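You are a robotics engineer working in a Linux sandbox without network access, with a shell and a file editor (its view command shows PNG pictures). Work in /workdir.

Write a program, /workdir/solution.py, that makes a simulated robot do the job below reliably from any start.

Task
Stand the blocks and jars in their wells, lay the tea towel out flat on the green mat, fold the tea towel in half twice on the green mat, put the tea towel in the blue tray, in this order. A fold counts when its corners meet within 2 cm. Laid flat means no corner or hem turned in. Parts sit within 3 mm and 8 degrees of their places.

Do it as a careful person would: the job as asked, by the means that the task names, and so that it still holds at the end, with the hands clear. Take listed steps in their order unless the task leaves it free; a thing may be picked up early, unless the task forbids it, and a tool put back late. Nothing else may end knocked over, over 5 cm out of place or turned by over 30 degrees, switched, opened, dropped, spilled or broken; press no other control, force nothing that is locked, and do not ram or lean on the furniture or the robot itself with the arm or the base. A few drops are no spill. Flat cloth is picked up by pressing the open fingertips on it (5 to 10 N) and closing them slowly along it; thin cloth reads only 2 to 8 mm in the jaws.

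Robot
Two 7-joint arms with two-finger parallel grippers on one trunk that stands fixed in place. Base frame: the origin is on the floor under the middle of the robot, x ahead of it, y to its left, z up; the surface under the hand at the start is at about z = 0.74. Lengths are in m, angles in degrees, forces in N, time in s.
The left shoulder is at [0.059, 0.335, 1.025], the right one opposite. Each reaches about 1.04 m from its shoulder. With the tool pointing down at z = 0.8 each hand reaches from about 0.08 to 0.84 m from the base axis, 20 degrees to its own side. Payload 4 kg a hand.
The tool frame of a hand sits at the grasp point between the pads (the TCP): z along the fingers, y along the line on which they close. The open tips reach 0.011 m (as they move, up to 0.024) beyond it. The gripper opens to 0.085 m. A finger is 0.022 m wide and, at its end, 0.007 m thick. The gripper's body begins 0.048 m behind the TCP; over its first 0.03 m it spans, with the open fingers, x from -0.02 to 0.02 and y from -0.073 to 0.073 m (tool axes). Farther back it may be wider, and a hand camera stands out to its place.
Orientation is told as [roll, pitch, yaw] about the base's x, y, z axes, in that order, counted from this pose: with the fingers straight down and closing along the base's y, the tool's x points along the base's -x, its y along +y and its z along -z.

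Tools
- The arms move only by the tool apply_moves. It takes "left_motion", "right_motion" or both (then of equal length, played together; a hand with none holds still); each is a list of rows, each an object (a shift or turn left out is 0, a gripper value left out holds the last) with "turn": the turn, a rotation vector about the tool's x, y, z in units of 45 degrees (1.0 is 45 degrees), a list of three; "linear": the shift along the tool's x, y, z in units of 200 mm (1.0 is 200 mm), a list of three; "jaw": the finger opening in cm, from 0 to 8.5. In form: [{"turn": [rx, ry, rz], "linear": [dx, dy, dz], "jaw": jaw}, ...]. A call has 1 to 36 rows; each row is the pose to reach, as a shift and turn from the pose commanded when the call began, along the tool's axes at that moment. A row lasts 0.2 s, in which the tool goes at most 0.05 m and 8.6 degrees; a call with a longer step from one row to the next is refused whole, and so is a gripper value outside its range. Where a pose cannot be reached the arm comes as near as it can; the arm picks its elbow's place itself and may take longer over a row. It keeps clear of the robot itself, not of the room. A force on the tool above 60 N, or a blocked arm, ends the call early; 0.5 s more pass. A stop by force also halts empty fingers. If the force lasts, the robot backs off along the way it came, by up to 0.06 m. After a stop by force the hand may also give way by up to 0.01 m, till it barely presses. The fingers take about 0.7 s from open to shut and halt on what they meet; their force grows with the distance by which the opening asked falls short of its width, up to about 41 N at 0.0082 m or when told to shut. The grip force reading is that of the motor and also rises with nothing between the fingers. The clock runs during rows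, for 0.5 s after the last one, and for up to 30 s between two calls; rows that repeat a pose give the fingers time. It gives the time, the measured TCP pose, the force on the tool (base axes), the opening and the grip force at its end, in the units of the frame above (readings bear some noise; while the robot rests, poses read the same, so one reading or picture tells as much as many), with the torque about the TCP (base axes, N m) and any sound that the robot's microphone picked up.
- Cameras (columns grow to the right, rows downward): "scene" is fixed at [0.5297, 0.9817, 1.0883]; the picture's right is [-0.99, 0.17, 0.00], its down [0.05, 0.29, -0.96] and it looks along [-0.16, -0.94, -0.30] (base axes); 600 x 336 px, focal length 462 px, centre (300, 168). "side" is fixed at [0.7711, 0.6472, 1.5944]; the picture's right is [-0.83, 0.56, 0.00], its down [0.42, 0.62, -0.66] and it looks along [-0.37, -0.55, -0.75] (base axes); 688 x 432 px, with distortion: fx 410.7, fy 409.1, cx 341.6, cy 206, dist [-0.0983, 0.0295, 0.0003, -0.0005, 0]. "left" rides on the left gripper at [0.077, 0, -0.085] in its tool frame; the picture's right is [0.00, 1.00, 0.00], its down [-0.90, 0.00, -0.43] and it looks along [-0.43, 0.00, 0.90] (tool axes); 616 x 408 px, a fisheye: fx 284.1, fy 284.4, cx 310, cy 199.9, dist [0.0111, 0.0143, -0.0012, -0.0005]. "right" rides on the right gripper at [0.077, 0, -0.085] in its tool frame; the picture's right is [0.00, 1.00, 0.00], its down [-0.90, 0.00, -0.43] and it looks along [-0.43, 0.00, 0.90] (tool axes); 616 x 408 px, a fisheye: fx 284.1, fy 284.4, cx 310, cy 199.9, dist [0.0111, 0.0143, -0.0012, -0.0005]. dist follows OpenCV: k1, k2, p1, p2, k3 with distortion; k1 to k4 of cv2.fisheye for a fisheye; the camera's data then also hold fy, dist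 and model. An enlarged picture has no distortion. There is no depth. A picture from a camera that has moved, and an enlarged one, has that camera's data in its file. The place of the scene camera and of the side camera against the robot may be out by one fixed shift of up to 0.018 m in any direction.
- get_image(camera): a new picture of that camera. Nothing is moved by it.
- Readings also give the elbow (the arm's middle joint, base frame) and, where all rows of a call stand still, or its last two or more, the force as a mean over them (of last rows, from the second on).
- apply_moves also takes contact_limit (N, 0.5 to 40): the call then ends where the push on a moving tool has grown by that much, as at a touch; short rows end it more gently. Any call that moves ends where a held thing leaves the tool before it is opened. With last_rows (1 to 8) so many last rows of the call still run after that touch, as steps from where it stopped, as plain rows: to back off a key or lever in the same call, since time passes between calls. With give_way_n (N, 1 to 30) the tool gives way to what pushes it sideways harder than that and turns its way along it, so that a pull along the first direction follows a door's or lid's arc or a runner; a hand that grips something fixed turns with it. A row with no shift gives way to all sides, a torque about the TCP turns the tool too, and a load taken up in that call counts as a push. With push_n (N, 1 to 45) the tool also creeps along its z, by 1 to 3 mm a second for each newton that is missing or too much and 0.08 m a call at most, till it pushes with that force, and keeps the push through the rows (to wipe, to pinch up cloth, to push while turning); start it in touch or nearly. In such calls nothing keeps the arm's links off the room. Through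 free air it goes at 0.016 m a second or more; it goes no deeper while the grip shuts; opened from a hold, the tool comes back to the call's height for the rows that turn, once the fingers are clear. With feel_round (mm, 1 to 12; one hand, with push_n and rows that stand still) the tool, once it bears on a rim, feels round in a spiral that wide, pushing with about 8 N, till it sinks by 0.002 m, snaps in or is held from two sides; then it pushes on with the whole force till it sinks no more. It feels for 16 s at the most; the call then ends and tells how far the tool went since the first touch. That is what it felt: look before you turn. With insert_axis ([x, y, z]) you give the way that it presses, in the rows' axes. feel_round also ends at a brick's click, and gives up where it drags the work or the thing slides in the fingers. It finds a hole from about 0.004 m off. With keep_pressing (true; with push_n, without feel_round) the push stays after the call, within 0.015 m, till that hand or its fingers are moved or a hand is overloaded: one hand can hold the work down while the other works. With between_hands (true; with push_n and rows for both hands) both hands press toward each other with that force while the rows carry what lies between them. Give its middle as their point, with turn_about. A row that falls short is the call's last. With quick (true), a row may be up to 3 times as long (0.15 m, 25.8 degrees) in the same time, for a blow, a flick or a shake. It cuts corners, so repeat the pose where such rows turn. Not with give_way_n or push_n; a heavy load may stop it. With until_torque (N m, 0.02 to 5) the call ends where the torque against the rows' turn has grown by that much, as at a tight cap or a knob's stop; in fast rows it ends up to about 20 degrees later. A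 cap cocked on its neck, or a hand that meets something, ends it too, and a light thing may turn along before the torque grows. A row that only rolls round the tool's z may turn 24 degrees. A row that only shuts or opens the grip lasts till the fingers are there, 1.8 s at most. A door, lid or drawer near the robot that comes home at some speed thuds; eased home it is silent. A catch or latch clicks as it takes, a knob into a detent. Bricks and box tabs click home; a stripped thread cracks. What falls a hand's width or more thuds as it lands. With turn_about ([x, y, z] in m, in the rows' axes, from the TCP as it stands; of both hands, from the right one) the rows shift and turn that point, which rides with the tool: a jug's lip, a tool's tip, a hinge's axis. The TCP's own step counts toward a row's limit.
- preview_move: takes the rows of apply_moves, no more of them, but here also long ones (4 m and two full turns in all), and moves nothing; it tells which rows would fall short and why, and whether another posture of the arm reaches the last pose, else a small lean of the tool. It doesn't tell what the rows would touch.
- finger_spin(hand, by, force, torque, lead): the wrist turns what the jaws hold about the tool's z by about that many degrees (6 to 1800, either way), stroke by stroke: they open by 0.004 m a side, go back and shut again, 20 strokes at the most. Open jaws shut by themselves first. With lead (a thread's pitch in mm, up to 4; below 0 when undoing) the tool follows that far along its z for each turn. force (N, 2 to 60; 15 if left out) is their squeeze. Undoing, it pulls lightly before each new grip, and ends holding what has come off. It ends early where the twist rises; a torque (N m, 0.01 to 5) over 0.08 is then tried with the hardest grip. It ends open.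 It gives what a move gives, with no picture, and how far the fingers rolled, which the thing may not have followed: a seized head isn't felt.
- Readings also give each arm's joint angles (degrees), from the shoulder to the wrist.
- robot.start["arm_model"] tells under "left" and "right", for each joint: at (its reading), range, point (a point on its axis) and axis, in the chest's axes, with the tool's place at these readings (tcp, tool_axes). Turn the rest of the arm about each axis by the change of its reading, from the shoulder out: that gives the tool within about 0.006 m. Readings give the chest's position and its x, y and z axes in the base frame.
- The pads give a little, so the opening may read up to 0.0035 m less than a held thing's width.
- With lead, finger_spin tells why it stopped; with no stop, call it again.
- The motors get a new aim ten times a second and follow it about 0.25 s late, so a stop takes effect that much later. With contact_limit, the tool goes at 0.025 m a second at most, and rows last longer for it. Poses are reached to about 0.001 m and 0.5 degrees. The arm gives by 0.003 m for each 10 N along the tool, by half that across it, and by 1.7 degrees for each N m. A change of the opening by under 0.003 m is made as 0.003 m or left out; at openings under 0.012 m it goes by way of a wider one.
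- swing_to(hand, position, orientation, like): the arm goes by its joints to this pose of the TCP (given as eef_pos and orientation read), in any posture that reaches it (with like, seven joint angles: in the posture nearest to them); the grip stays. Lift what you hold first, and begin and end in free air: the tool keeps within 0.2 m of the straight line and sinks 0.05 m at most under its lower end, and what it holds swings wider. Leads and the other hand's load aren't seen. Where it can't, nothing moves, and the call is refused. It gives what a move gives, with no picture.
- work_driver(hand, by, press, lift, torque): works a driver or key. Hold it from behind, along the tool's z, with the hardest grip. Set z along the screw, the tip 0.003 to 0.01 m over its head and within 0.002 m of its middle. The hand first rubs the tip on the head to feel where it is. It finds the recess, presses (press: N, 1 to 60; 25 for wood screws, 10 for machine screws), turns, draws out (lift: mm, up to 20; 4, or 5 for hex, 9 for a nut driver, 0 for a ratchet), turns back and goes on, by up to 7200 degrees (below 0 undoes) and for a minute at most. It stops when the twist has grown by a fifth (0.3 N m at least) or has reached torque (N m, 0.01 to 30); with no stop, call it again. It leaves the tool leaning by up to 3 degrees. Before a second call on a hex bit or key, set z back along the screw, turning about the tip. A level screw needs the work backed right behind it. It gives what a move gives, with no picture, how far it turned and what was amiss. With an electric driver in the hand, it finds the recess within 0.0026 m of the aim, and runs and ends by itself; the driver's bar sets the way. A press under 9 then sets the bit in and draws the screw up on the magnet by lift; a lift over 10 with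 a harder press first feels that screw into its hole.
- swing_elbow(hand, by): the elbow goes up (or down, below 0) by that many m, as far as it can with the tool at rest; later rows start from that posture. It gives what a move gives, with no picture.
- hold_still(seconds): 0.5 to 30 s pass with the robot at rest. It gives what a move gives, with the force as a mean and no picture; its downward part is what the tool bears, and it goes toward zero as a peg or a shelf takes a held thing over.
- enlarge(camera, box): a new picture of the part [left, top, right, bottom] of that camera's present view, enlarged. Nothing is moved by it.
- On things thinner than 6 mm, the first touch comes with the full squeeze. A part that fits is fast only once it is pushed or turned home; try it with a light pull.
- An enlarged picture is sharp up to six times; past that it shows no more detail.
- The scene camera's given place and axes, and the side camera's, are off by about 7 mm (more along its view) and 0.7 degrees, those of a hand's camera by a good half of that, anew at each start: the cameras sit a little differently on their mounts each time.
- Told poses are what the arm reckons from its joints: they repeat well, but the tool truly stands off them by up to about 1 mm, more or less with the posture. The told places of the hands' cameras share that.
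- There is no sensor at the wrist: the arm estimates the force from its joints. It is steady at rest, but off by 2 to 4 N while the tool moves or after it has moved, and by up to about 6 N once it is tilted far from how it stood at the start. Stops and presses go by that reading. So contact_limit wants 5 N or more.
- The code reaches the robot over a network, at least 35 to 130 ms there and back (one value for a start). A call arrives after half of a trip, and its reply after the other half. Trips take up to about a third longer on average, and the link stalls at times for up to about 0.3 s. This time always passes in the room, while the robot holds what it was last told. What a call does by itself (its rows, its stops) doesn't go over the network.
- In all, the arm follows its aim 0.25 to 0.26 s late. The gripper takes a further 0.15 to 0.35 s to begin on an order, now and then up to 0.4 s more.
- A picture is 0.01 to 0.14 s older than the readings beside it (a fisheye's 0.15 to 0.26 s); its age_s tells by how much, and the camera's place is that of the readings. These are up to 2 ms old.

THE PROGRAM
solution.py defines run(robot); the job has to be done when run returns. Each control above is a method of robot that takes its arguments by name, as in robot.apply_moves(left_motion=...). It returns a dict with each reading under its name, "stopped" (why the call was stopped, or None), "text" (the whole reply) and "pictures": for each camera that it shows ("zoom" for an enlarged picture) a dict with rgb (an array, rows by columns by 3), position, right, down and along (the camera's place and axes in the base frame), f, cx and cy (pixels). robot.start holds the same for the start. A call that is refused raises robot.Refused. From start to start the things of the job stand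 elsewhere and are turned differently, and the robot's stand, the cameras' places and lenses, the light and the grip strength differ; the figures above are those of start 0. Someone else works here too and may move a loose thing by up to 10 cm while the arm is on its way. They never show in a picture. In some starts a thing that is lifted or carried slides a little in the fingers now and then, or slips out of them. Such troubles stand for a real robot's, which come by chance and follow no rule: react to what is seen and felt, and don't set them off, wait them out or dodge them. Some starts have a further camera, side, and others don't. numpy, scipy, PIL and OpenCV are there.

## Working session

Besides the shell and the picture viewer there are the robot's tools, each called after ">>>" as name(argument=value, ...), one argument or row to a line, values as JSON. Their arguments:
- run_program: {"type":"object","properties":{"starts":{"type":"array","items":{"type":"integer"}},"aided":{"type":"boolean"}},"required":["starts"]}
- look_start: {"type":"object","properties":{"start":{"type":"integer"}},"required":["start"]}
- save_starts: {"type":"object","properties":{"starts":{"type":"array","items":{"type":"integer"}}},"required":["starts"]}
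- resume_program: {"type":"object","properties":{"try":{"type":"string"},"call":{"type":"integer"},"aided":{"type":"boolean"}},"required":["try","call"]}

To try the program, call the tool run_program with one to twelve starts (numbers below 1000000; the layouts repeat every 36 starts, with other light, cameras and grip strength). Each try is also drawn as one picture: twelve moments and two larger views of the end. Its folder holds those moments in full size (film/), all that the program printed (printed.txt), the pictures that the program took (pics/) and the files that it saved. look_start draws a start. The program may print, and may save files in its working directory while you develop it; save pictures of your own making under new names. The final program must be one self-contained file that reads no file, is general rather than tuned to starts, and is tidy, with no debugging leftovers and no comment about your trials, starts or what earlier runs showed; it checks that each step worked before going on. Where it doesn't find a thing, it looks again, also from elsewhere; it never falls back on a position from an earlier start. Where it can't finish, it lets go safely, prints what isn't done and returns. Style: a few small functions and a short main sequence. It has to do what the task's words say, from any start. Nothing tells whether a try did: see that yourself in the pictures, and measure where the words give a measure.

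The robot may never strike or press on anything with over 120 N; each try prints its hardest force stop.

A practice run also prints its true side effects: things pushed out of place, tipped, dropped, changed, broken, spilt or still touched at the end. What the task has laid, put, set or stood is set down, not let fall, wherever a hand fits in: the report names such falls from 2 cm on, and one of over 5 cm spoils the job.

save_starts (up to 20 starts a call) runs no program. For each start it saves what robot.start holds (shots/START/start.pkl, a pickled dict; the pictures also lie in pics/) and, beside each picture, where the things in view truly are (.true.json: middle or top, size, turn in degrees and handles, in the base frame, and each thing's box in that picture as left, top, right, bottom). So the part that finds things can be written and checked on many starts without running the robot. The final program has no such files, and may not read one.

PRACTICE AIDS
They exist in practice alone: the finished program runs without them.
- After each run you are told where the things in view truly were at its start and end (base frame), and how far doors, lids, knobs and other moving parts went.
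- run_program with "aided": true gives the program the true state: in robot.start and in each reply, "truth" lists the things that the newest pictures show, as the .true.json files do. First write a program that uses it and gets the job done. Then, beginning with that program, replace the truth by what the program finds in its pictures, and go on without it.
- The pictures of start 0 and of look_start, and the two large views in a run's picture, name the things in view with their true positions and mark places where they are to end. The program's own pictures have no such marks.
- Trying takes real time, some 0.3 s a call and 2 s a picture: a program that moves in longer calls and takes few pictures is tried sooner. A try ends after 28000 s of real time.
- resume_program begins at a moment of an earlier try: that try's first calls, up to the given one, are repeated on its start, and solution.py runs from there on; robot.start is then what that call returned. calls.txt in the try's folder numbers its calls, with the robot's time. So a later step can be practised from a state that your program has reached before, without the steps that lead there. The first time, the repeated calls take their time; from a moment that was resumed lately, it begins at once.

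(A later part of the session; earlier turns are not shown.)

View /workdir/v/m.png

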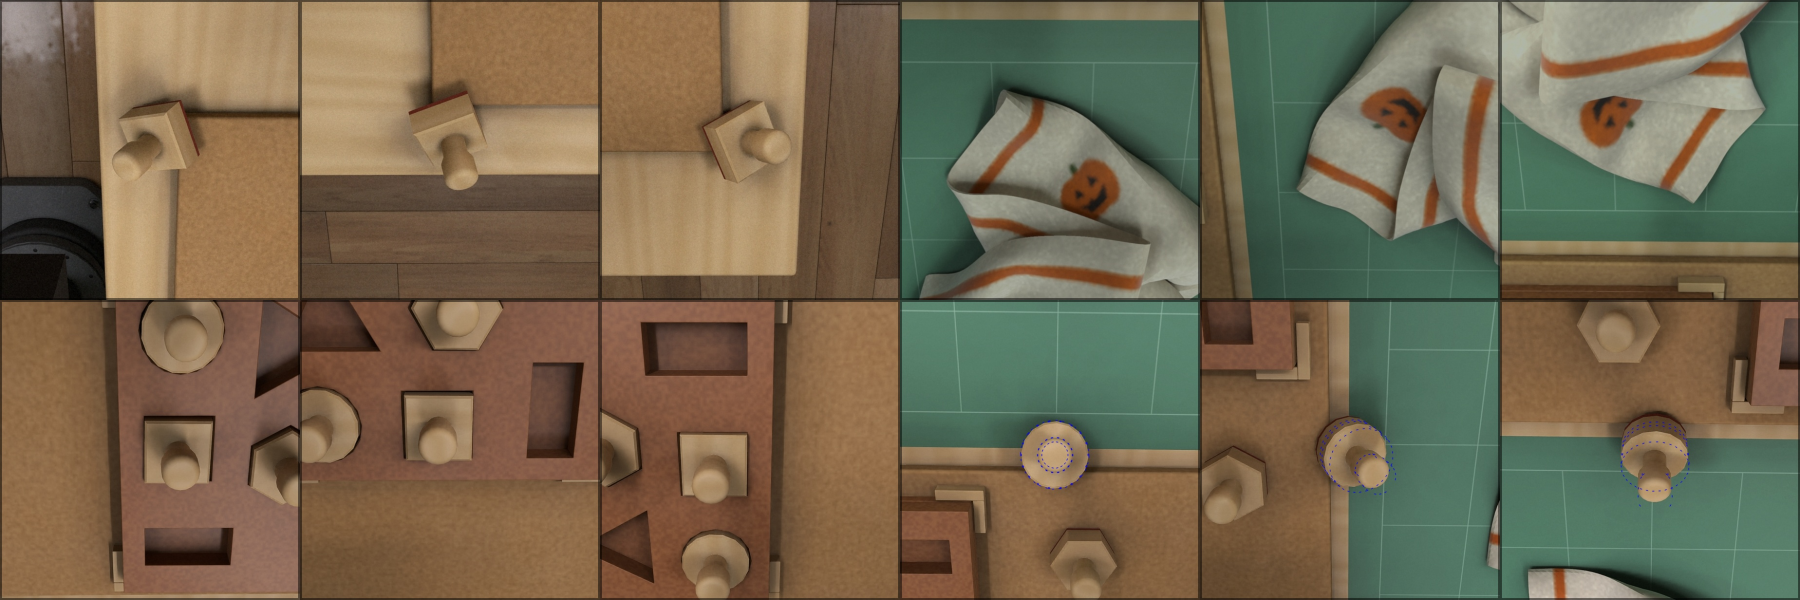

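```bash
cd /workdir; ls; wc -l src/*.py; cat build.sh; cat src/core.py
```

```text
build.sh
last.sh
lib.sh
mirror.sh
mont.py
pics
rows.py
runs
sh.sh
shots
solution.py
src
start0
tl.sh
v
   243 src/core.py
    92 src/dev.py
   107 src/dev0.py
    14 src/e1.py
     6 src/e10.py
    10 src/e11.py
    30 src/e12.py
    36 src/e13.py
    12 src/e14.py
    28 src/e2.py
    43 src/e3.py
     8 src/e4.py
    17 src/e5.py
    10 src/e6.py
    14 src/e7.py
    32 src/e8.py
    14 src/e9.py
    32 src/off.py
   296 src/parts.py
   324 src/seeing.py
   643 src/towel.py
   257 src/vision.py
    20 src/x.py
  2288 total
cd /workdir; cat src/core.py src/vision.py src/seeing.py $(ls src/parts.py 2>/dev/null) src/towel.py src/dev.py src/$1.py > solution.py; python3 -c "import solution" 2>&1 | grep -v "getcwd\|START\|int()" | tail -3; python3 -m pyflakes solution.py 2>/dev/null | head
"""Seat the printing blocks and ink jars, then flatten the tea towel, fold it twice and put it in the tray."""
from dataclasses import dataclass, field, replace
from itertools import product, takewhile

import cv2
import numpy as np
from scipy import ndimage
from scipy.optimize import least_squares
from scipy.spatial.transform import Rotation

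HANDS = ("left", "right")
SIDE = {"left": 1, "right": -1}
OTHER = {"left": "right", "right": "left"}
SHOULDER = {"left": np.array([0.06, 0.33, 1.025]), "right": np.array([0.06, -0.33, 1.025])}
UPPER_ARM, FOREARM, HAND_LENGTH = 0.4208, 0.3143, 0.3095
FINGERS_DOWN = np.diag([-1.0, 1.0, -1.0])
UP = np.array([0.0, 0.0, 1.0])
TABLE_Z = 0.74
FREE_Z = 0.90
WIDE = 0.085


class Trouble(Exception):
    """A step did not work out."""


# ---------------------------------------------------------------- geometry

def unit(v):
    return np.asarray(v, float) / max(np.linalg.norm(v), 1e-12)


def heading(v):
    return float(np.degrees(np.arctan2(v[1], v[0])))


def direction(degrees):
    return np.array([np.cos(np.radians(degrees)), np.sin(np.radians(degrees))])


def left_of(v):
    return np.array([-v[1], v[0]])


def at(xy, z):
    return np.array([xy[0], xy[1], z])


def wrap(angle, period=360.0):
    return (angle + period / 2) % period - period / 2


def turn(rotation_vector):
    return Rotation.from_rotvec(rotation_vector).as_matrix()


def about_z(degrees):
    return turn(UP * np.radians(degrees))


def leaning(lean):
    """The turn that swings the downward direction toward `lean` (x, y), by its length in degrees."""
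    return turn(np.radians([lean[1], -lean[0], 0.0]))


def lean_of(downward):
    return unit(downward[:2]) * np.degrees(np.arccos(np.clip(-unit(downward)[2], -1, 1)))


# ---------------------------------------------------------------- the arms

@dataclass
class Pose:
    """A tool pose. The yaw is not wrapped, so a move between two poses winds the wrist the intended way."""
    pos: np.ndarray
    yaw: float
    lean: np.ndarray = field(default_factory=lambda: np.zeros(2))
    jaw: float = None

    @property
    def axes(self):
        return leaning(self.lean) @ about_z(self.yaw) @ FINGERS_DOWN

    def moved(self, shift, **changes):
        return replace(self, pos=self.pos + shift, **changes)

    def toward(self, other, share):
        return Pose(self.pos + (other.pos - self.pos) * share, self.yaw + (other.yaw - self.yaw) * share,
                    self.lean + (other.lean - self.lean) * share, other.jaw)


def pose_from(pos, axes, near_yaw):
    lean = lean_of(axes[:, 2])
    yaw = heading((leaning(lean).T @ axes @ FINGERS_DOWN)[:, 0])
    return Pose(np.array(pos, float), near_yaw + wrap(yaw - near_yaw), lean)


def easy_yaw(hand, pos, yaw, period=180.0, near=None):
    """Of the yaws equal to `yaw` modulo `period`, one well inside the wrist's range (the nearest to `near`)."""
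    middle = heading(np.asarray(pos)[:2] - SHOULDER[hand][:2]) - 180
    options = middle + wrap(yaw - middle, period) + period * np.arange(-6, 7)
    options = options[np.abs(options - middle) <= max(150, period / 2)]
    return float(options[np.argmin(np.abs(options - (middle if near is None else near)))])


def posture(hand, pose):
    """The wrist's distance from the shoulder and rough joint angles for a pose, with the elbow up."""
    to_wrist = pose.pos - HAND_LENGTH * pose.axes[:, 2] - SHOULDER[hand]
    span, azimuth = np.linalg.norm(to_wrist), heading(to_wrist)
    shoulder_angle, wrist_angle = (np.degrees(np.arccos(np.clip((a * a + span * span - b * b) / (2 * a * span), -1, 1)))
                                   for a, b in ((UPPER_ARM, FOREARM), (FOREARM, UPPER_ARM)))
    upper_arm = np.degrees(np.arccos(to_wrist[2] / span)) - shoulder_angle
    elbow = shoulder_angle + wrist_angle
    forearm = at(direction(azimuth) * np.sin(np.radians(upper_arm + elbow)), np.cos(np.radians(upper_arm + elbow)))
    wrist = np.degrees(np.arccos(np.clip(forearm @ pose.axes[:, 2], -1, 1)))
    return span, [-SIDE[hand] * azimuth, upper_arm, 0.0, elbow, 0.0, wrist, SIDE[hand] * (azimuth - 180 - pose.yaw)]


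def arm_margin(hand, pose):
    """How far, roughly in degrees, the joints stay from their awkward ends; below 0 the pose is out of easy reach."""
    span, joints = posture(hand, pose)
    return min((0.712 - span) * 400, (span - 0.262) * 400, joints[1] - 6, 112 - joints[5])


def reachable(hand, pose, way=None):
    """The pose, with the fingers leaning as far as its reach needs: along `way`, or else in line with the shoulder."""
    way = unit((pose.pos - SHOULDER[hand])[:2] if way is None else way)
    options = (replace(pose, lean=pose.lean + way * extra) for extra in sorted(range(-50, 62), key=abs))
    return max(options, key=lambda option: min(arm_margin(hand, option), 0))


def tip_reach(opening):
    """How far the fingertips reach beyond the tool's point."""
    return 0.025 - 0.014 * (opening / WIDE) ** 2.6


def hand_boxes(pose, opening):
    """The corners of boxes round the two pads, the two fingers, the gripper's body and its camera."""
    tip, half = tip_reach(opening), opening / 2
    spans = [((-0.0115, 0.0115), (side * half, side * (half + 0.008)), (tip - 0.04, tip)) for side in (1, -1)]
    spans += [((-0.013, 0.013), (side * half, side * (half + 0.022)), (tip - 0.07, tip - 0.022)) for side in (1, -1)]
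    spans += [((-0.035, 0.035), (-0.06, 0.06), (-0.16, -0.05)), ((0.05, 0.105), (-0.03, 0.03), (-0.13, -0.07))]
    return np.array([list(product(*span)) for span in spans]) @ pose.axes.T + pose.pos


class Arms:
    """The robot with its latest readings, driven by poses in the base frame."""

    def __init__(self, robot):
        self.robot = robot
        self.reading = robot.start
        self.yaw = {hand: 0.0 for hand in HANDS}

    def pose(self, hand):
        axes = Rotation.from_euler("xyz", self.reading[hand + "_orientation"], degrees=True).as_matrix()
        return pose_from(self.reading[hand + "_eef_pos"], axes @ FINGERS_DOWN, self.yaw[hand])

    def width(self, hand):
        return self.reading[hand + "_width"]

    def force(self, hand):
        return np.array(self.reading[hand + "_ft_force"])

    def rest(self, seconds=0.5):
        self.reading = self.robot.hold_still(seconds=seconds)

    def play(self, paths, **options):
        """Runs one call of rows through the given poses; tells why it was stopped, if it was."""
        motions = {}
        for hand, path in paths.items():
            start = self.pose(hand)
            motions[hand + "_motion"] = [self.row(start, pose) for pose in path]
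        self.reading = self.robot.apply_moves(**motions, **options)
        for hand, path in paths.items():
            self.yaw[hand] = min(path, key=lambda pose: np.linalg.norm(pose.axes - self.pose(hand).axes)).yaw
        return self.reading["stopped"]

    @staticmethod
    def row(start, pose):
        row = {"linear": (start.axes.T @ (pose.pos - start.pos) / 0.2).tolist(),
               "turn": (Rotation.from_matrix(start.axes.T @ pose.axes).as_rotvec() / (np.pi / 4)).tolist()}
        if pose.jaw is not None:
            row["jaw"] = float(np.clip(pose.jaw, 0, WIDE) * 100)
        return row

    def move(self, goals, step=0.045, **options):
        """Takes each hand through its poses in step with the other; tells why it was stopped, if it was."""
        legs = {hand: [self.pose(hand)] + (goal if isinstance(goal, list) else [goal]) for hand, goal in goals.items()}
        paths = {hand: [] for hand in legs}
        for i in range(1, max(map(len, legs.values()))):
            ends = {hand: (leg[min(i, len(leg)) - 1], leg[min(i, len(leg) - 1)]) for hand, leg in legs.items()}
            count = max(self.rows_between(a, b, step) for a, b in ends.values())
            for hand, (a, b) in ends.items():
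                paths[hand] += [a.toward(b, (k + 1) / count) for k in range(count)]
        total = len(next(iter(paths.values())))
        size = int(np.ceil(total / np.ceil(total / 36)))
        for first in range(0, total, size):
            part = {hand: path[first:first + size] for hand, path in paths.items()}
            stopped = self.play(part, **options)
            if stopped:
                return stopped
            if any(self.rows_between(self.pose(hand), path[-1], 0.012, 4.0) > 1 for hand, path in part.items()):
                return "fell short"
        return None

    @staticmethod
    def rows_between(a, b, step, degrees=8.2):
        angle = np.hypot(b.yaw - a.yaw, np.linalg.norm(b.lean - a.lean))
        stretch = 1 + 0.3 * np.sin(np.radians(max(np.linalg.norm(a.lean), np.linalg.norm(b.lean)) / 2))
        return max(1, int(np.ceil(np.linalg.norm(b.pos - a.pos) / step)), int(np.ceil(angle * stretch / degrees)))

    def go(self, goals, **options):
        """A move that has to arrive."""
        stopped = self.move(goals, **options)
        if stopped == "fell short" or (stopped and "left the tool" in stopped and all(self.width(hand) > 0.03 for hand in goals)):
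            last = {hand: goal[-1] if isinstance(goal, list) else goal for hand, goal in goals.items()}
            stopped = self.move(last, **options)
        if stopped:
            raise Trouble(f"the arm did not arrive ({stopped})")

    def swing(self, hand, pose):
        """Takes a hand through free air to a pose, joint by joint, and leaves its elbow up."""
        angles = Rotation.from_matrix(pose.axes @ FINGERS_DOWN).as_euler("xyz", degrees=True)
        try:
            self.reading = self.robot.swing_to(hand=hand, position=pose.pos.tolist(), orientation=angles.tolist(),
                                               like=[float(angle) for angle in posture(hand, pose)[1]])
        except self.robot.Refused:
            return self.go({hand: pose})
        self.yaw[hand] = pose.yaw
        if self.reading["stopped"]:
            raise Trouble(f"the arm did not arrive ({self.reading['stopped']})")

    def travel(self, hand, pose):
        """Takes a hand up, across in free air and down to a pose."""
        here = self.pose(hand)
        if here.pos[2] < FREE_Z - 0.01:
            self.go({hand: reachable(hand, replace(here, pos=at(here.pos, FREE_Z)))})
        self.swing(hand, reachable(hand, replace(pose, pos=at(pose.pos, max(pose.pos[2], FREE_Z)))))
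        if pose.pos[2] < FREE_Z or (pose.jaw is not None and abs(pose.jaw - self.width(hand)) > 0.003):
            self.go({hand: pose})

    def set_jaws(self, widths):
        self.play({hand: [replace(self.pose(hand), jaw=width)] * 2 for hand, width in widths.items()})
```

```bash
cd /workdir; cat src/vision.py
```

```text
# ---------------------------------------------------------------- pictures

MAT_SIZE = np.array([0.37, 0.54])
MAT_COLOUR = np.array([95.0, 140.0, 116.0])
EDGE_FLOOR = 0.035


def sample(image, pixels):
    """The image's values at pixel positions (any shape, the last axis being column and row); 0 outside."""
    flat = np.asarray(pixels, np.float32).reshape(-1, 2)
    padded = np.concatenate([flat, np.zeros((1024 - len(flat) % 1024, 2), np.float32)]).reshape(-1, 1024, 2)
    values = cv2.remap(image, padded, None, cv2.INTER_LINEAR)
    return values.reshape((-1,) + image.shape[2:])[:len(flat)].reshape(np.shape(pixels)[:-1] + image.shape[2:])


def softened(errors, scale):
    """Errors for a least-squares fit in which those far over `scale` count for little."""
    return np.sign(errors) * scale * np.sqrt(np.log1p((errors / scale) ** 2))


def tints(rgb):
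    """Red and blue against green, on a log scale and counted from the mat's colour."""
    level = np.log((rgb + 2.0) / (MAT_COLOUR + 2.0))
    return level[..., 0] - level[..., 1], level[..., 2] - level[..., 1]


def largest(mask):
    labels, count = ndimage.label(mask)
    return labels == 1 + np.argmax(np.bincount(labels.ravel())[1:]) if count else mask


def opened(mask, size):
    disc = cv2.getStructuringElement(cv2.MORPH_ELLIPSE, (size, size))
    return cv2.morphologyEx(mask.astype(np.uint8), cv2.MORPH_OPEN, disc) > 0


def outline(mask):
    contours, _ = cv2.findContours(mask.astype(np.uint8), cv2.RETR_EXTERNAL, cv2.CHAIN_APPROX_NONE)
    return max(contours, key=len)[:, 0].astype(float)


def doubled(vectors):
    """Vectors with twice their angle and the square of their length, so that opposite ones agree."""
    x, y = np.moveaxis(vectors, -1, 0)
    return np.stack([x * x - y * y, 2 * x * y], -1)


class View:
    """An enlarged picture and its camera, corrected for how that truly sits on the hand."""

    def __init__(self, picture, mount=np.zeros(6), gain=np.ones(3), fingers=()):
        self.picture, self.gain = picture, np.float32(gain)
        self.rgb = picture["rgb"].astype(np.float32) * self.gain
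        self.focus, self.middle = picture["f"], np.array([picture["cx"], picture["cy"]]) - 0.5
        self.remount(mount)
        self.clear = np.pad(np.ones(np.array(self.rgb.shape[:2]) - 8, np.float32), 4)
        for corners in fingers:
            self.hide(corners)
        level = np.log(cv2.GaussianBlur(self.rgb, (0, 0), 1.0) + 8.0)
        self.slopes = np.dstack(np.gradient(level, axis=(1, 0)))
        self.fields = {}

    def hide(self, points):
        """Marks what lies behind the points' hull as not to be seen."""
        cv2.fillConvexPoly(self.clear, cv2.convexHull(np.int32(self.project(points).clip(-5000, 5000))), 0.0)

    def edges(self, blur):
        """The picture's edges as doubled normals, all of about the same strength, spread over some pixels."""
        if blur not in self.fields:
            slopes = np.stack([self.slopes[..., :3], self.slopes[..., 3:]], -1)
            power = (slopes ** 2).sum((2, 3))
            field = doubled(slopes).sum(2) / (EDGE_FLOOR ** 2 + 0.5 * (power + cv2.dilate(power, np.ones((3, 3)))))[..., None]
            self.fields[blur] = cv2.GaussianBlur(field, (0, 0), blur) * np.hypot(1, blur / 1.5)
        return self.fields[blur]

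    def rings(self, radius):
        """For each pixel, how much of a circle of that radius round it is an edge."""
        span = np.arange(-int(radius) - 3, int(radius) + 4)
        edges = self.edges(round(max(radius / 4, 3)) / 2)
        offsets = np.dstack(np.meshgrid(span, span))
        distance = np.linalg.norm(offsets, axis=2, keepdims=True) + 1e-6
        ring = np.exp(-(distance - radius) ** 2)
        kernel = np.float32(doubled(offsets / distance) * ring / ring.sum())
        return sum(cv2.filter2D(edges[..., k], -1, kernel[..., k]) for k in (0, 1))

    def pixels_at(self, points):
        """Pixels to the metre at the points' distance."""
        return self.focus / np.maximum((points - self.origin) @ self.axes[:, 2], 0.02)

    def remount(self, mount):
        told = np.column_stack([self.picture[key] for key in ("right", "down", "along")])
        self.axes, self.origin = told @ turn(mount[:3]), self.picture["position"] + told @ mount[3:]

    def project(self, points):
        local = (points - self.origin) @ self.axes
        return local[..., :2] / np.maximum(local[..., 2:], 1e-3) * self.focus + self.middle

    def on_level(self, pixels, z):
        """Where the rays through the pixels meet the level z."""
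        rays = np.insert((pixels - self.middle) / self.focus, 2, 1.0, axis=-1) @ self.axes.T
        return self.origin + rays * (z - self.origin[2]) / np.minimum(rays[..., 2:], -1e-3)


def green_patch(view):
    """The mat's pixels in a picture that is not yet colour-balanced."""
    red, green, blue = np.moveaxis(cv2.GaussianBlur(view.rgb, (0, 0), 1.5), -1, 0)
    return largest(opened((green > 1.15 * red) & (green > 1.04 * blue) & (green > 35), 5))


def mat_border(view):
    """Pixel positions, to a fraction, where the mat borders on the bare table."""
    smooth = cv2.GaussianBlur(view.rgb, (0, 0), 1.0)
    redness = smooth[..., 0] - 0.96 * smooth[..., 1]
    slope = np.dstack(np.gradient(redness)[::-1])
    points = outline(largest(opened(redness < 0, 5) & (tints(smooth)[1] < 0.2)))[::3]
    for _ in range(2):
        rise = sample(slope, points)
        points = points - np.clip(rise * (sample(redness, points) / (1 + (rise ** 2).sum(1)))[:, None], -1, 1)
    beyond = sample(smooth, points + 4 * rise / (1e-3 + np.linalg.norm(rise, axis=1, keepdims=True)))
    red, blue = tints(beyond)
    return points[(np.abs(red - 0.56) < 0.12) & (blue < 0) & (beyond[:, 1] > 80)]


def fit_mount(views, mat, doubt):
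    """The camera's offset on its hand, and the mat's place within `doubt`, that make all views agree on the mat."""
    borders = [mat_border(view) for view in views]
    guess = np.array([0.0] * 6 + [*mat.middle, mat.turn])
    leeway = np.array([0.008] * 3 + [0.005] * 3 + [doubt, doubt, 200 * doubt])

    def gaps(values):
        for view, border in zip(views, borders):
            view.remount(values[:6])
            local = (view.on_level(border, TABLE_Z) - at(values[6:8], 0)) @ about_z(values[8])
            yield (np.abs(local[:, :2]) - MAT_SIZE / 2).max(1)

    def misfit(values, scale):
        return np.concatenate([softened(gap, scale) / 0.004 for gap in gaps(values)] + [(values - guess) / leeway])

    values = guess
    for scale in (0.01, 0.002, 0.001):
        values = least_squares(misfit, values, args=(scale,), x_scale=leeway).x
    log('CAL', np.degrees(values[:3]), values[3:], np.median(np.abs(np.concatenate(list(gaps(values))))))
    return values[:6], Frame(values[6:8], values[8])


class TopView:
    """A picture laid out on a level: one pixel to the millimetre, columns along x and rows along y."""

    def __init__(self, view, middle, size, z=TABLE_Z + 0.002):
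        self.corner = np.asarray(middle)[:2] - np.asarray(size) / 2
        columns, rows = (np.arange(int(side * 1000)) for side in size)
        self.xy = self.place(np.dstack(np.meshgrid(columns, rows)))
        pixels = view.project(np.insert(self.xy, 2, z, axis=2))
        self.rgb, self.clear = sample(view.rgb, pixels), sample(view.clear, pixels) > 0.5

    def place(self, pixels):
        return self.corner + np.asarray(pixels) / 1000

    def read(self, image, xy):
        return sample(image.astype(np.float32), (np.asarray(xy) - self.corner) * 1000)


@dataclass
class Frame:
    """The middle of something that lies on the table, and how it is turned."""
    middle: np.ndarray
    turn: float = 0.0

    @property
    def ahead(self):
        return direction(self.turn)

    @property
    def left(self):
        return direction(self.turn + 90)

    def place(self, ahead=0.0, left=0.0):
        return self.middle + ahead * self.ahead + left * self.left

    def local(self, xy):
        return (xy - self.middle) @ np.column_stack([self.ahead, self.left])


class Eye:
    """The camera on a hand."""

    def __init__(self, arms, hand):
        self.arms, self.hand, self.mount, self.gain = arms, hand, np.zeros(6), np.ones(3)
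        self.lens, tool = arms.robot.start["pictures"][hand], arms.pose(hand)
        self.place = tool.axes.T @ (self.lens["position"] - tool.pos)
        self.axes = tool.axes.T @ np.column_stack([self.lens[key] for key in ("right", "down", "along")])

    def picture(self, target, half_angle):
        """An enlarged view round a point, from where the hand is."""
        tool = self.arms.pose(self.hand)
        ray = self.axes.T @ (tool.axes.T @ (target - tool.pos) - self.place)
        pixel = [self.lens["cx"], self.lens["cy"]] + self.lens["f"] * np.arccos(unit(ray)[2]) * unit(ray[:2])
        size, reach = np.array(self.lens["rgb"].shape[1::-1]), self.lens["f"] * np.radians(half_angle)
        box = [*np.clip(pixel - reach, 0, size - 40), *np.clip(pixel + reach, 40, size)]
        picture = self.arms.robot.enlarge(camera=self.hand, box=[int(side) for side in box])["pictures"]["zoom"]
        return View(picture, self.mount, self.gain, hand_boxes(tool, self.arms.width(self.hand))[:4])

    def look(self, target, yaw, distance, half_angle, slant=12.0):
        """Brings the camera to that distance from a point, `slant` degrees off the vertical, and takes a view."""
        lens = target + distance * at(-direction(yaw) * np.sin(np.radians(slant)), np.cos(np.radians(slant)))
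        pose = Pose(lens, easy_yaw(self.hand, lens, yaw, 360), jaw=WIDE)
        self.arms.travel(self.hand, reachable(self.hand, pose.moved(-pose.axes @ self.place)))
        return self.picture(target, half_angle)

    def find_mat(self, spots):
        """Looks at one spot after another till the whole mat shows, and balances the colours on it."""
        spots = [np.array(spot) for spot in spots]
        for _ in range(6):
            view = self.look(at(spots.pop(0), TABLE_Z), -180, 0.42, 42)
            patch = green_patch(view)
            if patch.sum() > 2000:
                rim = view.on_level(outline(patch), TABLE_Z)[:, :2]
                middle, size, angle = cv2.minAreaRect(np.float32(rim * 1000))
                if np.abs(np.sort(size) / 1000 - MAT_SIZE).max() < 0.04:
                    self.gain = MAT_COLOUR / np.median(view.rgb[patch], axis=0)
                    return Frame(np.array(middle) / 1000, wrap(angle, 90))
                spots.insert(0, np.array(middle) / 1000)
            if not spots:
                break
        raise Trouble("the green mat was not found")

    def calibrate(self, mat, doubt, stations):
        """Learns how the camera truly sits from views of the mat; returns the mat as they show it."""
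        views = [self.look(at(mat.place(ahead, left), TABLE_Z), yaw, distance, 38, 18)
                 for ahead, left, yaw, distance in stations]
        self.mount, mat = fit_mount(views, mat, doubt)
        return mat


PARKED = {"left": Pose(np.array([0.45, 0.55, 0.97]), -180.0), "right": Pose(np.array([0.45, -0.40, 0.97]), -180.0)}
STATIONS = {"left": ((0, 0, -180, 0.40), (0, -0.08, -270, 0.36), (0.13, 0.22, -270, 0.25), (0.13, 0.22, -180, 0.25),
                     (0.13, 0.22, -90, 0.25), (0, 0.08, -90, 0.36), (0.05, 0.1, 0, 0.38)),
            "right": ((0, -0.04, -180, 0.38), (0, -0.1, -90, 0.34))}


def park(arms, hand):
    if np.linalg.norm(arms.pose(hand).pos - PARKED[hand].pos) > 0.02:
        arms.travel(hand, PARKED[hand])


def set_up_eyes(arms):
    """Both hand cameras, calibrated on the mat, and the mat."""
    eyes = {hand: Eye(arms, hand) for hand in HANDS}
    park(arms, "right")
    mat = eyes["left"].calibrate(eyes["left"].find_mat([(0.5, 0.1), (0.45, 0.4), (0.45, -0.15)]), 0.02, STATIONS["left"])
    park(arms, "left")
    eyes["right"].find_mat([mat.middle, mat.place(0, -0.1)])
    eyes["right"].calibrate(mat, 0.00002, STATIONS["right"])
    park(arms, "right")
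    return eyes, mat
```

```bash
cd /workdir; cat src/seeing.py
```

```text
# ---------------------------------------------------------------- seeing the parts

RUBBER, BASE_HEIGHT, HEAD_HEIGHT, HEAD_RADIUS = 0.0028, 0.015, 0.032, 0.008
KNOB = ((0.0063, 0.017), (0.0063, 0.0225), (0.008, 0.0265), (0.008, 0.032), (0.008, 0.037), (0.0072, 0.039), (0.005, 0.04))
JAR_RADIUS, LID_HEIGHT, JAR_HEIGHT = 0.012, 0.0325, 0.042
HOLDER_SIZE, HOLDER_TOP, WELL_DEPTH, PLAY = np.array([0.15, 0.16]), 0.767, 0.011, 0.0008
BOARD_SIZE, BOARD_TOP, BOARD_OFFSET = np.array([0.345, 0.19]), 0.749, np.array([-0.085, 0.0])


def regular(sides, inradius):
    """A regular polygon with one side square to -x, counter-clockwise."""
    angles = 180 + (np.arange(sides) + 0.5) * 360 / sides
    return direction(angles).T * inradius / np.cos(np.pi / sides)


def oblong(length, width):
    return regular(4, 0.5) * [length, width]


def wall_normals(polygon):
    return -np.array([left_of(unit(b - a)) for a, b in zip(polygon, np.roll(polygon, -1, axis=0))])


def prism(polygon, bottom, top):
    """The faces of an upright prism, each as its outward normal and its offset."""
    walls = [(*normal, 0, normal @ corner) for normal, corner in zip(wall_normals(polygon), polygon)]
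    return np.array(walls + [(0, 0, 1, top), (0, 0, -1, -bottom)])


def rim_edges(polygon, z, facing, spacing=0.004):
    """Samples along a level polygon: point, tangent and the normals of the two faces that meet there."""
    for a, b in zip(polygon, np.roll(polygon, -1, axis=0)):
        count, along = max(1, round(np.linalg.norm(b - a) / spacing)), unit(b - a)
        wall = at(-left_of(along), 0)
        for share in (np.arange(count) + 0.5) / count:
            yield at(a + (b - a) * share, z), at(along, 0), wall, facing * UP if facing else wall


def corner_edges(polygon, heights):
    for before, corner, after in zip(np.roll(polygon, 1, axis=0), polygon, np.roll(polygon, -1, axis=0)):
        for z in heights:
            yield at(corner, z), UP, at(-left_of(unit(corner - before)), 0), at(-left_of(unit(after - corner)), 0)


def turned_surface(profile):
    """Samples of a surface of revolution. They have no tangent and count where they are seen edge-on."""
    for a, b in zip(np.array(profile), np.array(profile[1:])):
        (radius, z), (outward, upward) = (a + b) / 2, -left_of(unit(b - a))
        for radial in direction(np.arange(0, 360, 20)).T:
            yield at(radius * radial, z), np.zeros(3), at(outward * radial, upward), at(outward * radial, upward)


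class Model:
    """A thing in its own frame: the prisms that it fills, and samples of the edges that it shows."""

    def __init__(self, solids, *edges):
        self.solids, self.samples = solids, np.array([edge for group in edges for edge in group])
        self.points, self.tangents, self.normals = self.samples[:, 0], self.samples[:, 1], self.samples[:, 2:]
        self.smooth = ~self.tangents.any(1)

    def above(self, height):
        return Model(self.solids, self.samples[self.points[:, 2] > height])

    def sighted(self, view, turns, places):
        """For many poses at once, the samples that the view shows: pose, sample, pixel and the edge's normal."""
        rays = np.einsum("mji,mj->mi", turns, view.origin - places)[:, None] - self.points
        facing = np.einsum("mni,nki->mnk", rays, self.normals).max(2) / np.linalg.norm(rays[:, :1], axis=2)
        pose, index = np.nonzero(np.where(self.smooth, np.abs(facing) < 0.17, facing > 0.05))
        across = np.where(self.smooth[index, None], self.normals[index, 0], np.cross(self.tangents[index], rays[pose, index]))
        pixels = view.project(np.einsum("kij,kj->ki", turns[pose], self.points[index]) + places[pose])
        normals = np.einsum("kij,kj->ki", turns[pose], across) @ view.axes[:, :2]
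        shown = sample(view.clear, pixels) > 0.5
        normals /= 1e-12 + np.linalg.norm(normals, axis=1, keepdims=True)
        return pose[shown], index[shown], pixels[shown], normals[shown]

    def support(self, views, turns, places, blur):
        """How well, from 0 to 1, the views' edges bear out each of many poses, give or take `blur` metres."""
        total, count = np.zeros(len(places)), np.full(len(places), 10.0)
        for view in views:
            pose, _, pixels, normals = self.sighted(view, turns, places)
            edges = view.edges(max(0.6, round(blur * view.pixels_at(places[0]) * 2) / 2))
            total += np.bincount(pose, (sample(edges, pixels) * doubled(normals)).sum(1), len(places))
            count += np.bincount(pose, minlength=len(places))
        return total / count

    def matches(self, view, axes, place, reach):
        """Samples with the picture's strongest edge within `reach` pixels across: point, pixel, normal, weight."""
        _, index, pixels, normals = self.sighted(view, axes[None], place[None])
        steps = np.linspace(-reach, reach, 21)
        slopes = sample(view.slopes, pixels[:, None] + steps[:, None] * normals[:, None]).reshape(-1, 21, 2, 3)
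        strength = np.linalg.norm(np.einsum("nsdc,nd->nsc", slopes, normals), axis=2)
        peaks = (strength[:, 1:-1] >= strength[:, :-2]) & (strength[:, 1:-1] > strength[:, 2:])
        best = 1 + np.argmax(peaks * np.sqrt(strength[:, 1:-1]) * (1 - 0.6 * (steps[1:-1] / reach) ** 2), axis=1)
        rows = np.arange(len(best))
        before, top, after = (strength[rows, best + k] for k in (-1, 0, 1))
        offset = steps[best] + reach / 20 * np.clip((after - before) / np.maximum(2 * top - before - after, 1e-9), -1, 1)
        weight = peaks.any(1) * top ** 2 / (EDGE_FLOOR ** 2 + (slopes[rows, best] ** 2).sum((1, 2)))
        return self.points[index], pixels + offset[:, None] * normals, normals, weight

    def misfits(self, views, axes, place, reach):
        """A function that gives, for a pose near this one, the distances in pixels to the matching edges."""
        found = [self.matches(view, axes, place, reach * view.pixels_at(place)) for view in views]
        return lambda axes, place: np.concatenate([
            weight * softened(((view.project(points @ axes.T + place) - pixels) * normals).sum(1), 0.2 * reach * view.pixels_at(place))
            for view, (points, pixels, normals, weight) in zip(views, found)])


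@dataclass
class Kind:
    """A kind of part: its foot, the turn after which it looks the same, and its wells in the holder's frame."""
    name: str
    foot: np.ndarray
    period: float
    wells: tuple

    def __post_init__(self):
        self.is_jar = len(self.wells) > 1
        if self.is_jar:
            self.handle_height, self.handle_width = JAR_HEIGHT - 0.009, 2 * JAR_RADIUS
            self.model = Model([prism(self.foot, 0, JAR_HEIGHT)], rim_edges(self.foot, 0, -1),
                               rim_edges(self.foot, LID_HEIGHT, 0), rim_edges(self.foot * 0.96, JAR_HEIGHT, 1),
                               turned_surface([(JAR_RADIUS, z) for z in np.linspace(0, LID_HEIGHT, 6)]))
        else:
            self.handle_height, self.handle_width = HEAD_HEIGHT, 2 * HEAD_RADIUS
            walls = corner_edges(self.foot, (0.007, 0.012)) if self.period > 30 else turned_surface(
                [(0.017, z) for z in (0.002, 0.008, BASE_HEIGHT)])
            self.model = Model([prism(self.foot, 0, BASE_HEIGHT), prism(regular(8, HEAD_RADIUS), BASE_HEIGHT, 0.04)],
                               rim_edges(self.foot, 0, -1), rim_edges(self.foot, RUBBER, 0),
                               rim_edges(self.foot, BASE_HEIGHT, 1), walls, turned_surface(KNOB))


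KINDS = (Kind("oblong block", oblong(0.042, 0.020), 180, ((-0.042, -0.052),)),
         Kind("square block", regular(4, 0.015), 90, ((-0.048, 0.0),)),
         Kind("round block", regular(16, 0.0167), 22.5, ((-0.048, 0.052),)),
         Kind("six-sided block", regular(6, 0.016), 60, ((0.002, -0.008),)),
         Kind("three-sided block", regular(3, 0.0115), 120, ((-0.0035, 0.045),)),
         Kind("ink jar", regular(12, JAR_RADIUS), 30, ((0.05, 0.03), (0.05, -0.035))))
WELLS = [(kind, well) for kind in KINDS for well in kind.wells]


def well_rim(kind, well):
    both = wall_normals(kind.foot) + np.roll(wall_normals(kind.foot), 1, axis=0)
    return kind.foot + well + 2 * PLAY * both / (both ** 2).sum(1, keepdims=True)


def holder_model(wells):
    """The holder with these wells empty, on its board between the board's corner stops, on the table."""
    solids = [prism(oblong(*HOLDER_SIZE), -1, 0), prism(oblong(*HOLDER_SIZE + 0.018), -1, -0.01),
              prism(oblong(*BOARD_SIZE) + BOARD_OFFSET, -1, BOARD_TOP - HOLDER_TOP),
              prism(oblong(3, 3), -1, TABLE_Z - HOLDER_TOP)]
    return Model(solids, rim_edges(oblong(*HOLDER_SIZE), 0, 1, 0.008),
                 *(rim_edges(well_rim(kind, well)[::-1], 0, 1) for kind, well in wells))


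@dataclass
class Thing:
    """A part, or the holder, as it stands: `place` is the middle of a part's foot or of the holder's top."""
    model: Model
    axes: np.ndarray
    place: np.ndarray
    kind: Kind = None

    @property
    def tilt(self):
        return np.degrees(np.arccos(np.clip(self.axes[2, 2], -1, 1)))

    @property
    def middle(self):
        return self.point(0.015 * UP)

    def point(self, local):
        return self.place + np.asarray(local) @ self.axes.T

    def local(self, points):
        return (points - self.place) @ self.axes

    def gap_to(self, points):
        """About how far the points lie outside it."""
        local = self.local(points)
        return np.min([(local @ faces[:, :3].T - faces[:, 3]).max(-1) for faces in self.model.solids], axis=0)

    def score(self, views):
        return self.model.support(views, self.axes[None], self.place[None], 0.0003)[0]

    def changes(self, amounts, frame):
        """Axes and places after shifts and turns along the frame's axes; the turns are about a block's head."""
        axes, pivot = turn(amounts[..., 3:] @ frame.T) @ self.axes, UP * HEAD_HEIGHT * (self.kind is not None)
        return axes, self.point(pivot) + amounts[..., :3] @ frame.T - axes @ pivot

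    def searched(self, views, leeway, frame=np.eye(3)):
        """The pose, within about the leeway of three shifts and three turns, that the views bear out best."""
        random, best = np.random.default_rng(0), np.zeros((1, 6))
        for spread, blur in ((1.0, 0.0015), (0.5, 0.001), (0.25, 0.0006)):
            trials = np.vstack([best, best[random.integers(len(best), size=300)] + random.normal(size=(300, 6)) * spread])
            scores = self.model.support(views, *self.changes(trials * leeway, frame), blur)
            best = trials[np.argsort(0.005 * (trials ** 2).sum(1) - scores)[:8]]
        return Thing(self.model, *self.changes(best[0] * leeway, frame), self.kind)

    def fitted(self, views, leeway, frame=np.eye(3), reaches=(0.003, 0.002, 0.001, 0.001)):
        """The pose nearby, within the leeway of three shifts and three turns, at which the edges fit the views best."""
        leeway, change = np.array(leeway), np.zeros(6)
        for reach in reaches:
            misfits = self.model.misfits(views, *self.changes(change, frame), reach)
            change = least_squares(lambda change: np.concatenate([misfits(*self.changes(change, frame)), change / leeway]),
                                   change, x_scale=np.minimum(leeway, [0.001] * 3 + [0.05] * 3), max_nfev=8).x
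        return Thing(self.model, *self.changes(change, frame), self.kind)


LOOSE = (0.004, 0.004, 0.004, 0.3, 0.3, 0.3)
SLIDING = (0.004, 0.004, 0.00002, 0.0002, 0.0002, 0.3)


def holder_in(view, middle):
    """The holder, found by its reddish top and the pattern of its wells, or None."""
    top = TopView(view, middle, (0.6, 0.6), HOLDER_TOP)
    red, blue = tints(cv2.GaussianBlur(top.rgb, (0, 0), 1.5))
    labels, _ = ndimage.label(opened((red > 0.65) & (red < 1.1) & (red + blue > 0.55), 5))
    options = []
    for patch in (labels == label for label in 1 + np.flatnonzero(np.bincount(labels.ravel())[1:] > 5000)):
        middle, size, angle = cv2.minAreaRect(np.float32(top.place(outline(patch)) * 1000))
        options += [Thing(holder_model(WELLS), about_z(angle + quarter), at(np.array(middle) / 1000, HOLDER_TOP))
                    .searched([view], (0.006, 0.006, 0, 0, 0, 0.04)).fitted([view], SLIDING)
                    for quarter in range(0, 360, 90) if max(size) < 230]
    holder = max(options, key=lambda option: option.score([view]), default=None)
    return holder if holder and holder.score([view]) > 0.3 else None


def peaks_in(values, grid, apart, count):
    """The grid points of the highest values that lie some way apart."""
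    values, grid = values.ravel().copy(), grid.reshape(-1, 3)
    for _ in range(count):
        best = grid[np.argmax(values)]
        yield best, values.max()
        values[np.linalg.norm(grid - best, axis=1) < apart] = -np.inf


def orange_in(view):
    red, blue = tints(view.rgb)
    return np.float32(red - blue > 1.55)


def seeds(views, middle, size):
    """Likely places of the blocks' heads, which look round from all sides, and of the jars' orange bodies."""
    sides = [np.arange(-side / 2, side / 2, 0.002) for side in size]
    grid = np.stack(np.meshgrid(*sides, np.arange(0.007, 0.064, 0.004)), -1) + at(middle, TABLE_Z)
    roundness, colour, count = np.zeros((3,) + grid.shape[:-1])
    for view in views:
        pixels, radius = view.project(grid), HEAD_RADIUS * view.pixels_at(grid)
        shown, radii = sample(view.clear, pixels), np.geomspace(*np.percentile(radius, [2, 98]), 5)
        nearest = np.abs(radius[..., None] - radii).argmin(-1)
        for i, ring in enumerate(radii):
            roundness += shown * (nearest == i) * sample(view.rings(ring), pixels)
        colour += shown * sample(cv2.GaussianBlur(orange_in(view), (0, 0), 0.7 * radii[2]), pixels)
        count += shown
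    count = np.maximum(count, 0.7 * len(views))
    many = round(40 * size[0])
    return list(peaks_in(roundness / count, grid, 0.015, many)), list(peaks_in(colour / count, grid, 0.03, many // 3))


def trial_turns(period):
    """Turns that cover the ways in which a part with this period may stand or lie."""
    leans = [tilt * direction(way) for tilt in (0, 12, 24, 36, 50, 65, 78, 90, 102)
             for way in np.linspace(0, 360, max(1, round(28 * np.sin(np.radians(tilt)))), endpoint=False)]
    spins = np.array([about_z(spin) for spin in (np.arange(0, period, 12) if period > 30 else [0])])
    return np.concatenate([leaning(lean) @ spins for lean in leans])


def gaps_below(points, holder):
    """How far each set of points floats over what lies beneath it; in a well it may lie lower."""
    over_wells = (np.abs(holder.local(points.mean(-2))[..., :2]) < HOLDER_SIZE / 2).all(-1)
    gaps = holder.gap_to(points).min(-1)
    return np.clip(0, gaps, gaps + WELL_DEPTH * over_wells)


def best_pose(kind, seed, views, holder):
    """The pose of a part of this kind, with its head or its body near the seed, that the views bear out best."""
    random, pivot = np.random.default_rng(0), UP * (0.016 if kind.is_jar else HEAD_HEIGHT)
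    turns = trial_turns(kind.period)
    middles = np.tile(seed, (len(turns), 1))
    for spread, keep, brood in ((1.0, 12, 20), (0.6, 6, 25), (0.3, 3, 30), (0.0, 1, 1)):
        gaps = gaps_below((kind.model.points[::3] - pivot) @ turns.transpose(0, 2, 1) + middles[:, None], holder)
        if kind.is_jar and spread == 1:
            middles, gaps = middles - gaps[:, None] * UP, 0 * gaps
        near = np.argsort(np.abs(gaps))[:max(40, (np.abs(gaps) < 0.006).sum())]
        turns, middles = turns[near], middles[near]
        scores = kind.model.support(views, turns, middles - turns @ pivot, 0.0006 + 0.0009 * spread)
        best = np.repeat(np.argsort(15 * np.abs(gaps[near]) - scores)[:keep], brood)
        noise = random.normal(size=(len(best), 6)) * spread * (np.arange(len(best)) % brood > 0)[:, None]
        turns, middles = turn(0.09 * noise[:, :3]) @ turns[best], middles[best] + 0.0015 * noise[:, 3:]
    part = Thing(kind.model, turns[0], middles[0] - turns[0] @ pivot, kind)
    return (lid_end_up(part, views) if kind.is_jar else part).fitted(views, LOOSE, reaches=(0.002, 0.001))


def end_for_end(jar):
    return replace(jar, axes=jar.axes @ FINGERS_DOWN, place=jar.point(JAR_HEIGHT * UP))


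def lid_end_up(jar, views):
    """The jar, turned end for end if its orange shows at the wrong end."""
    wrong = 0.0
    for view, end in product(views, (1, -1)):
        sight = unit(jar.local(view.origin))
        aside, cap = at(unit(sight[:2]), 0), JAR_HEIGHT * UP * (end > 0)
        orange = sample(orange_in(view), view.project(jar.point([cap, cap - 0.004 * end * UP + JAR_RADIUS * aside])))
        wrong += end * (orange - 0.4) @ [max(end * sight[2], 0), sight @ aside]
    return end_for_end(jar) if wrong > 0 else jar


def parts_in(views, holder, middle, size, kinds, known):
    """The parts of the given kinds (one may be listed twice) that the views show in a region, besides the known ones."""
    heads, bodies = ([seed for seed, strength in found if strength > least
                      and all(part.gap_to(seed) > 0.004 for part in known)]
                     for found, least in zip(seeds(views, middle, size), (0.08, 0.25)))
    found = [best_pose(kind, seed, views, holder) for kind in {kind.name: kind for kind in kinds}.values()
             for seed in (bodies if kind.is_jar else heads)]
    parts, wanted = [], [kind.name for kind in kinds]
    for part in sorted(found, key=lambda part: -part.score(views)):
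        free = all(np.linalg.norm(part.middle - other.middle) > 0.018 for other in parts + known)
        if part.kind.name in wanted and free and part.score(views) > 0.22:
            wanted.remove(part.kind.name)
            parts.append(part)
    return parts
```

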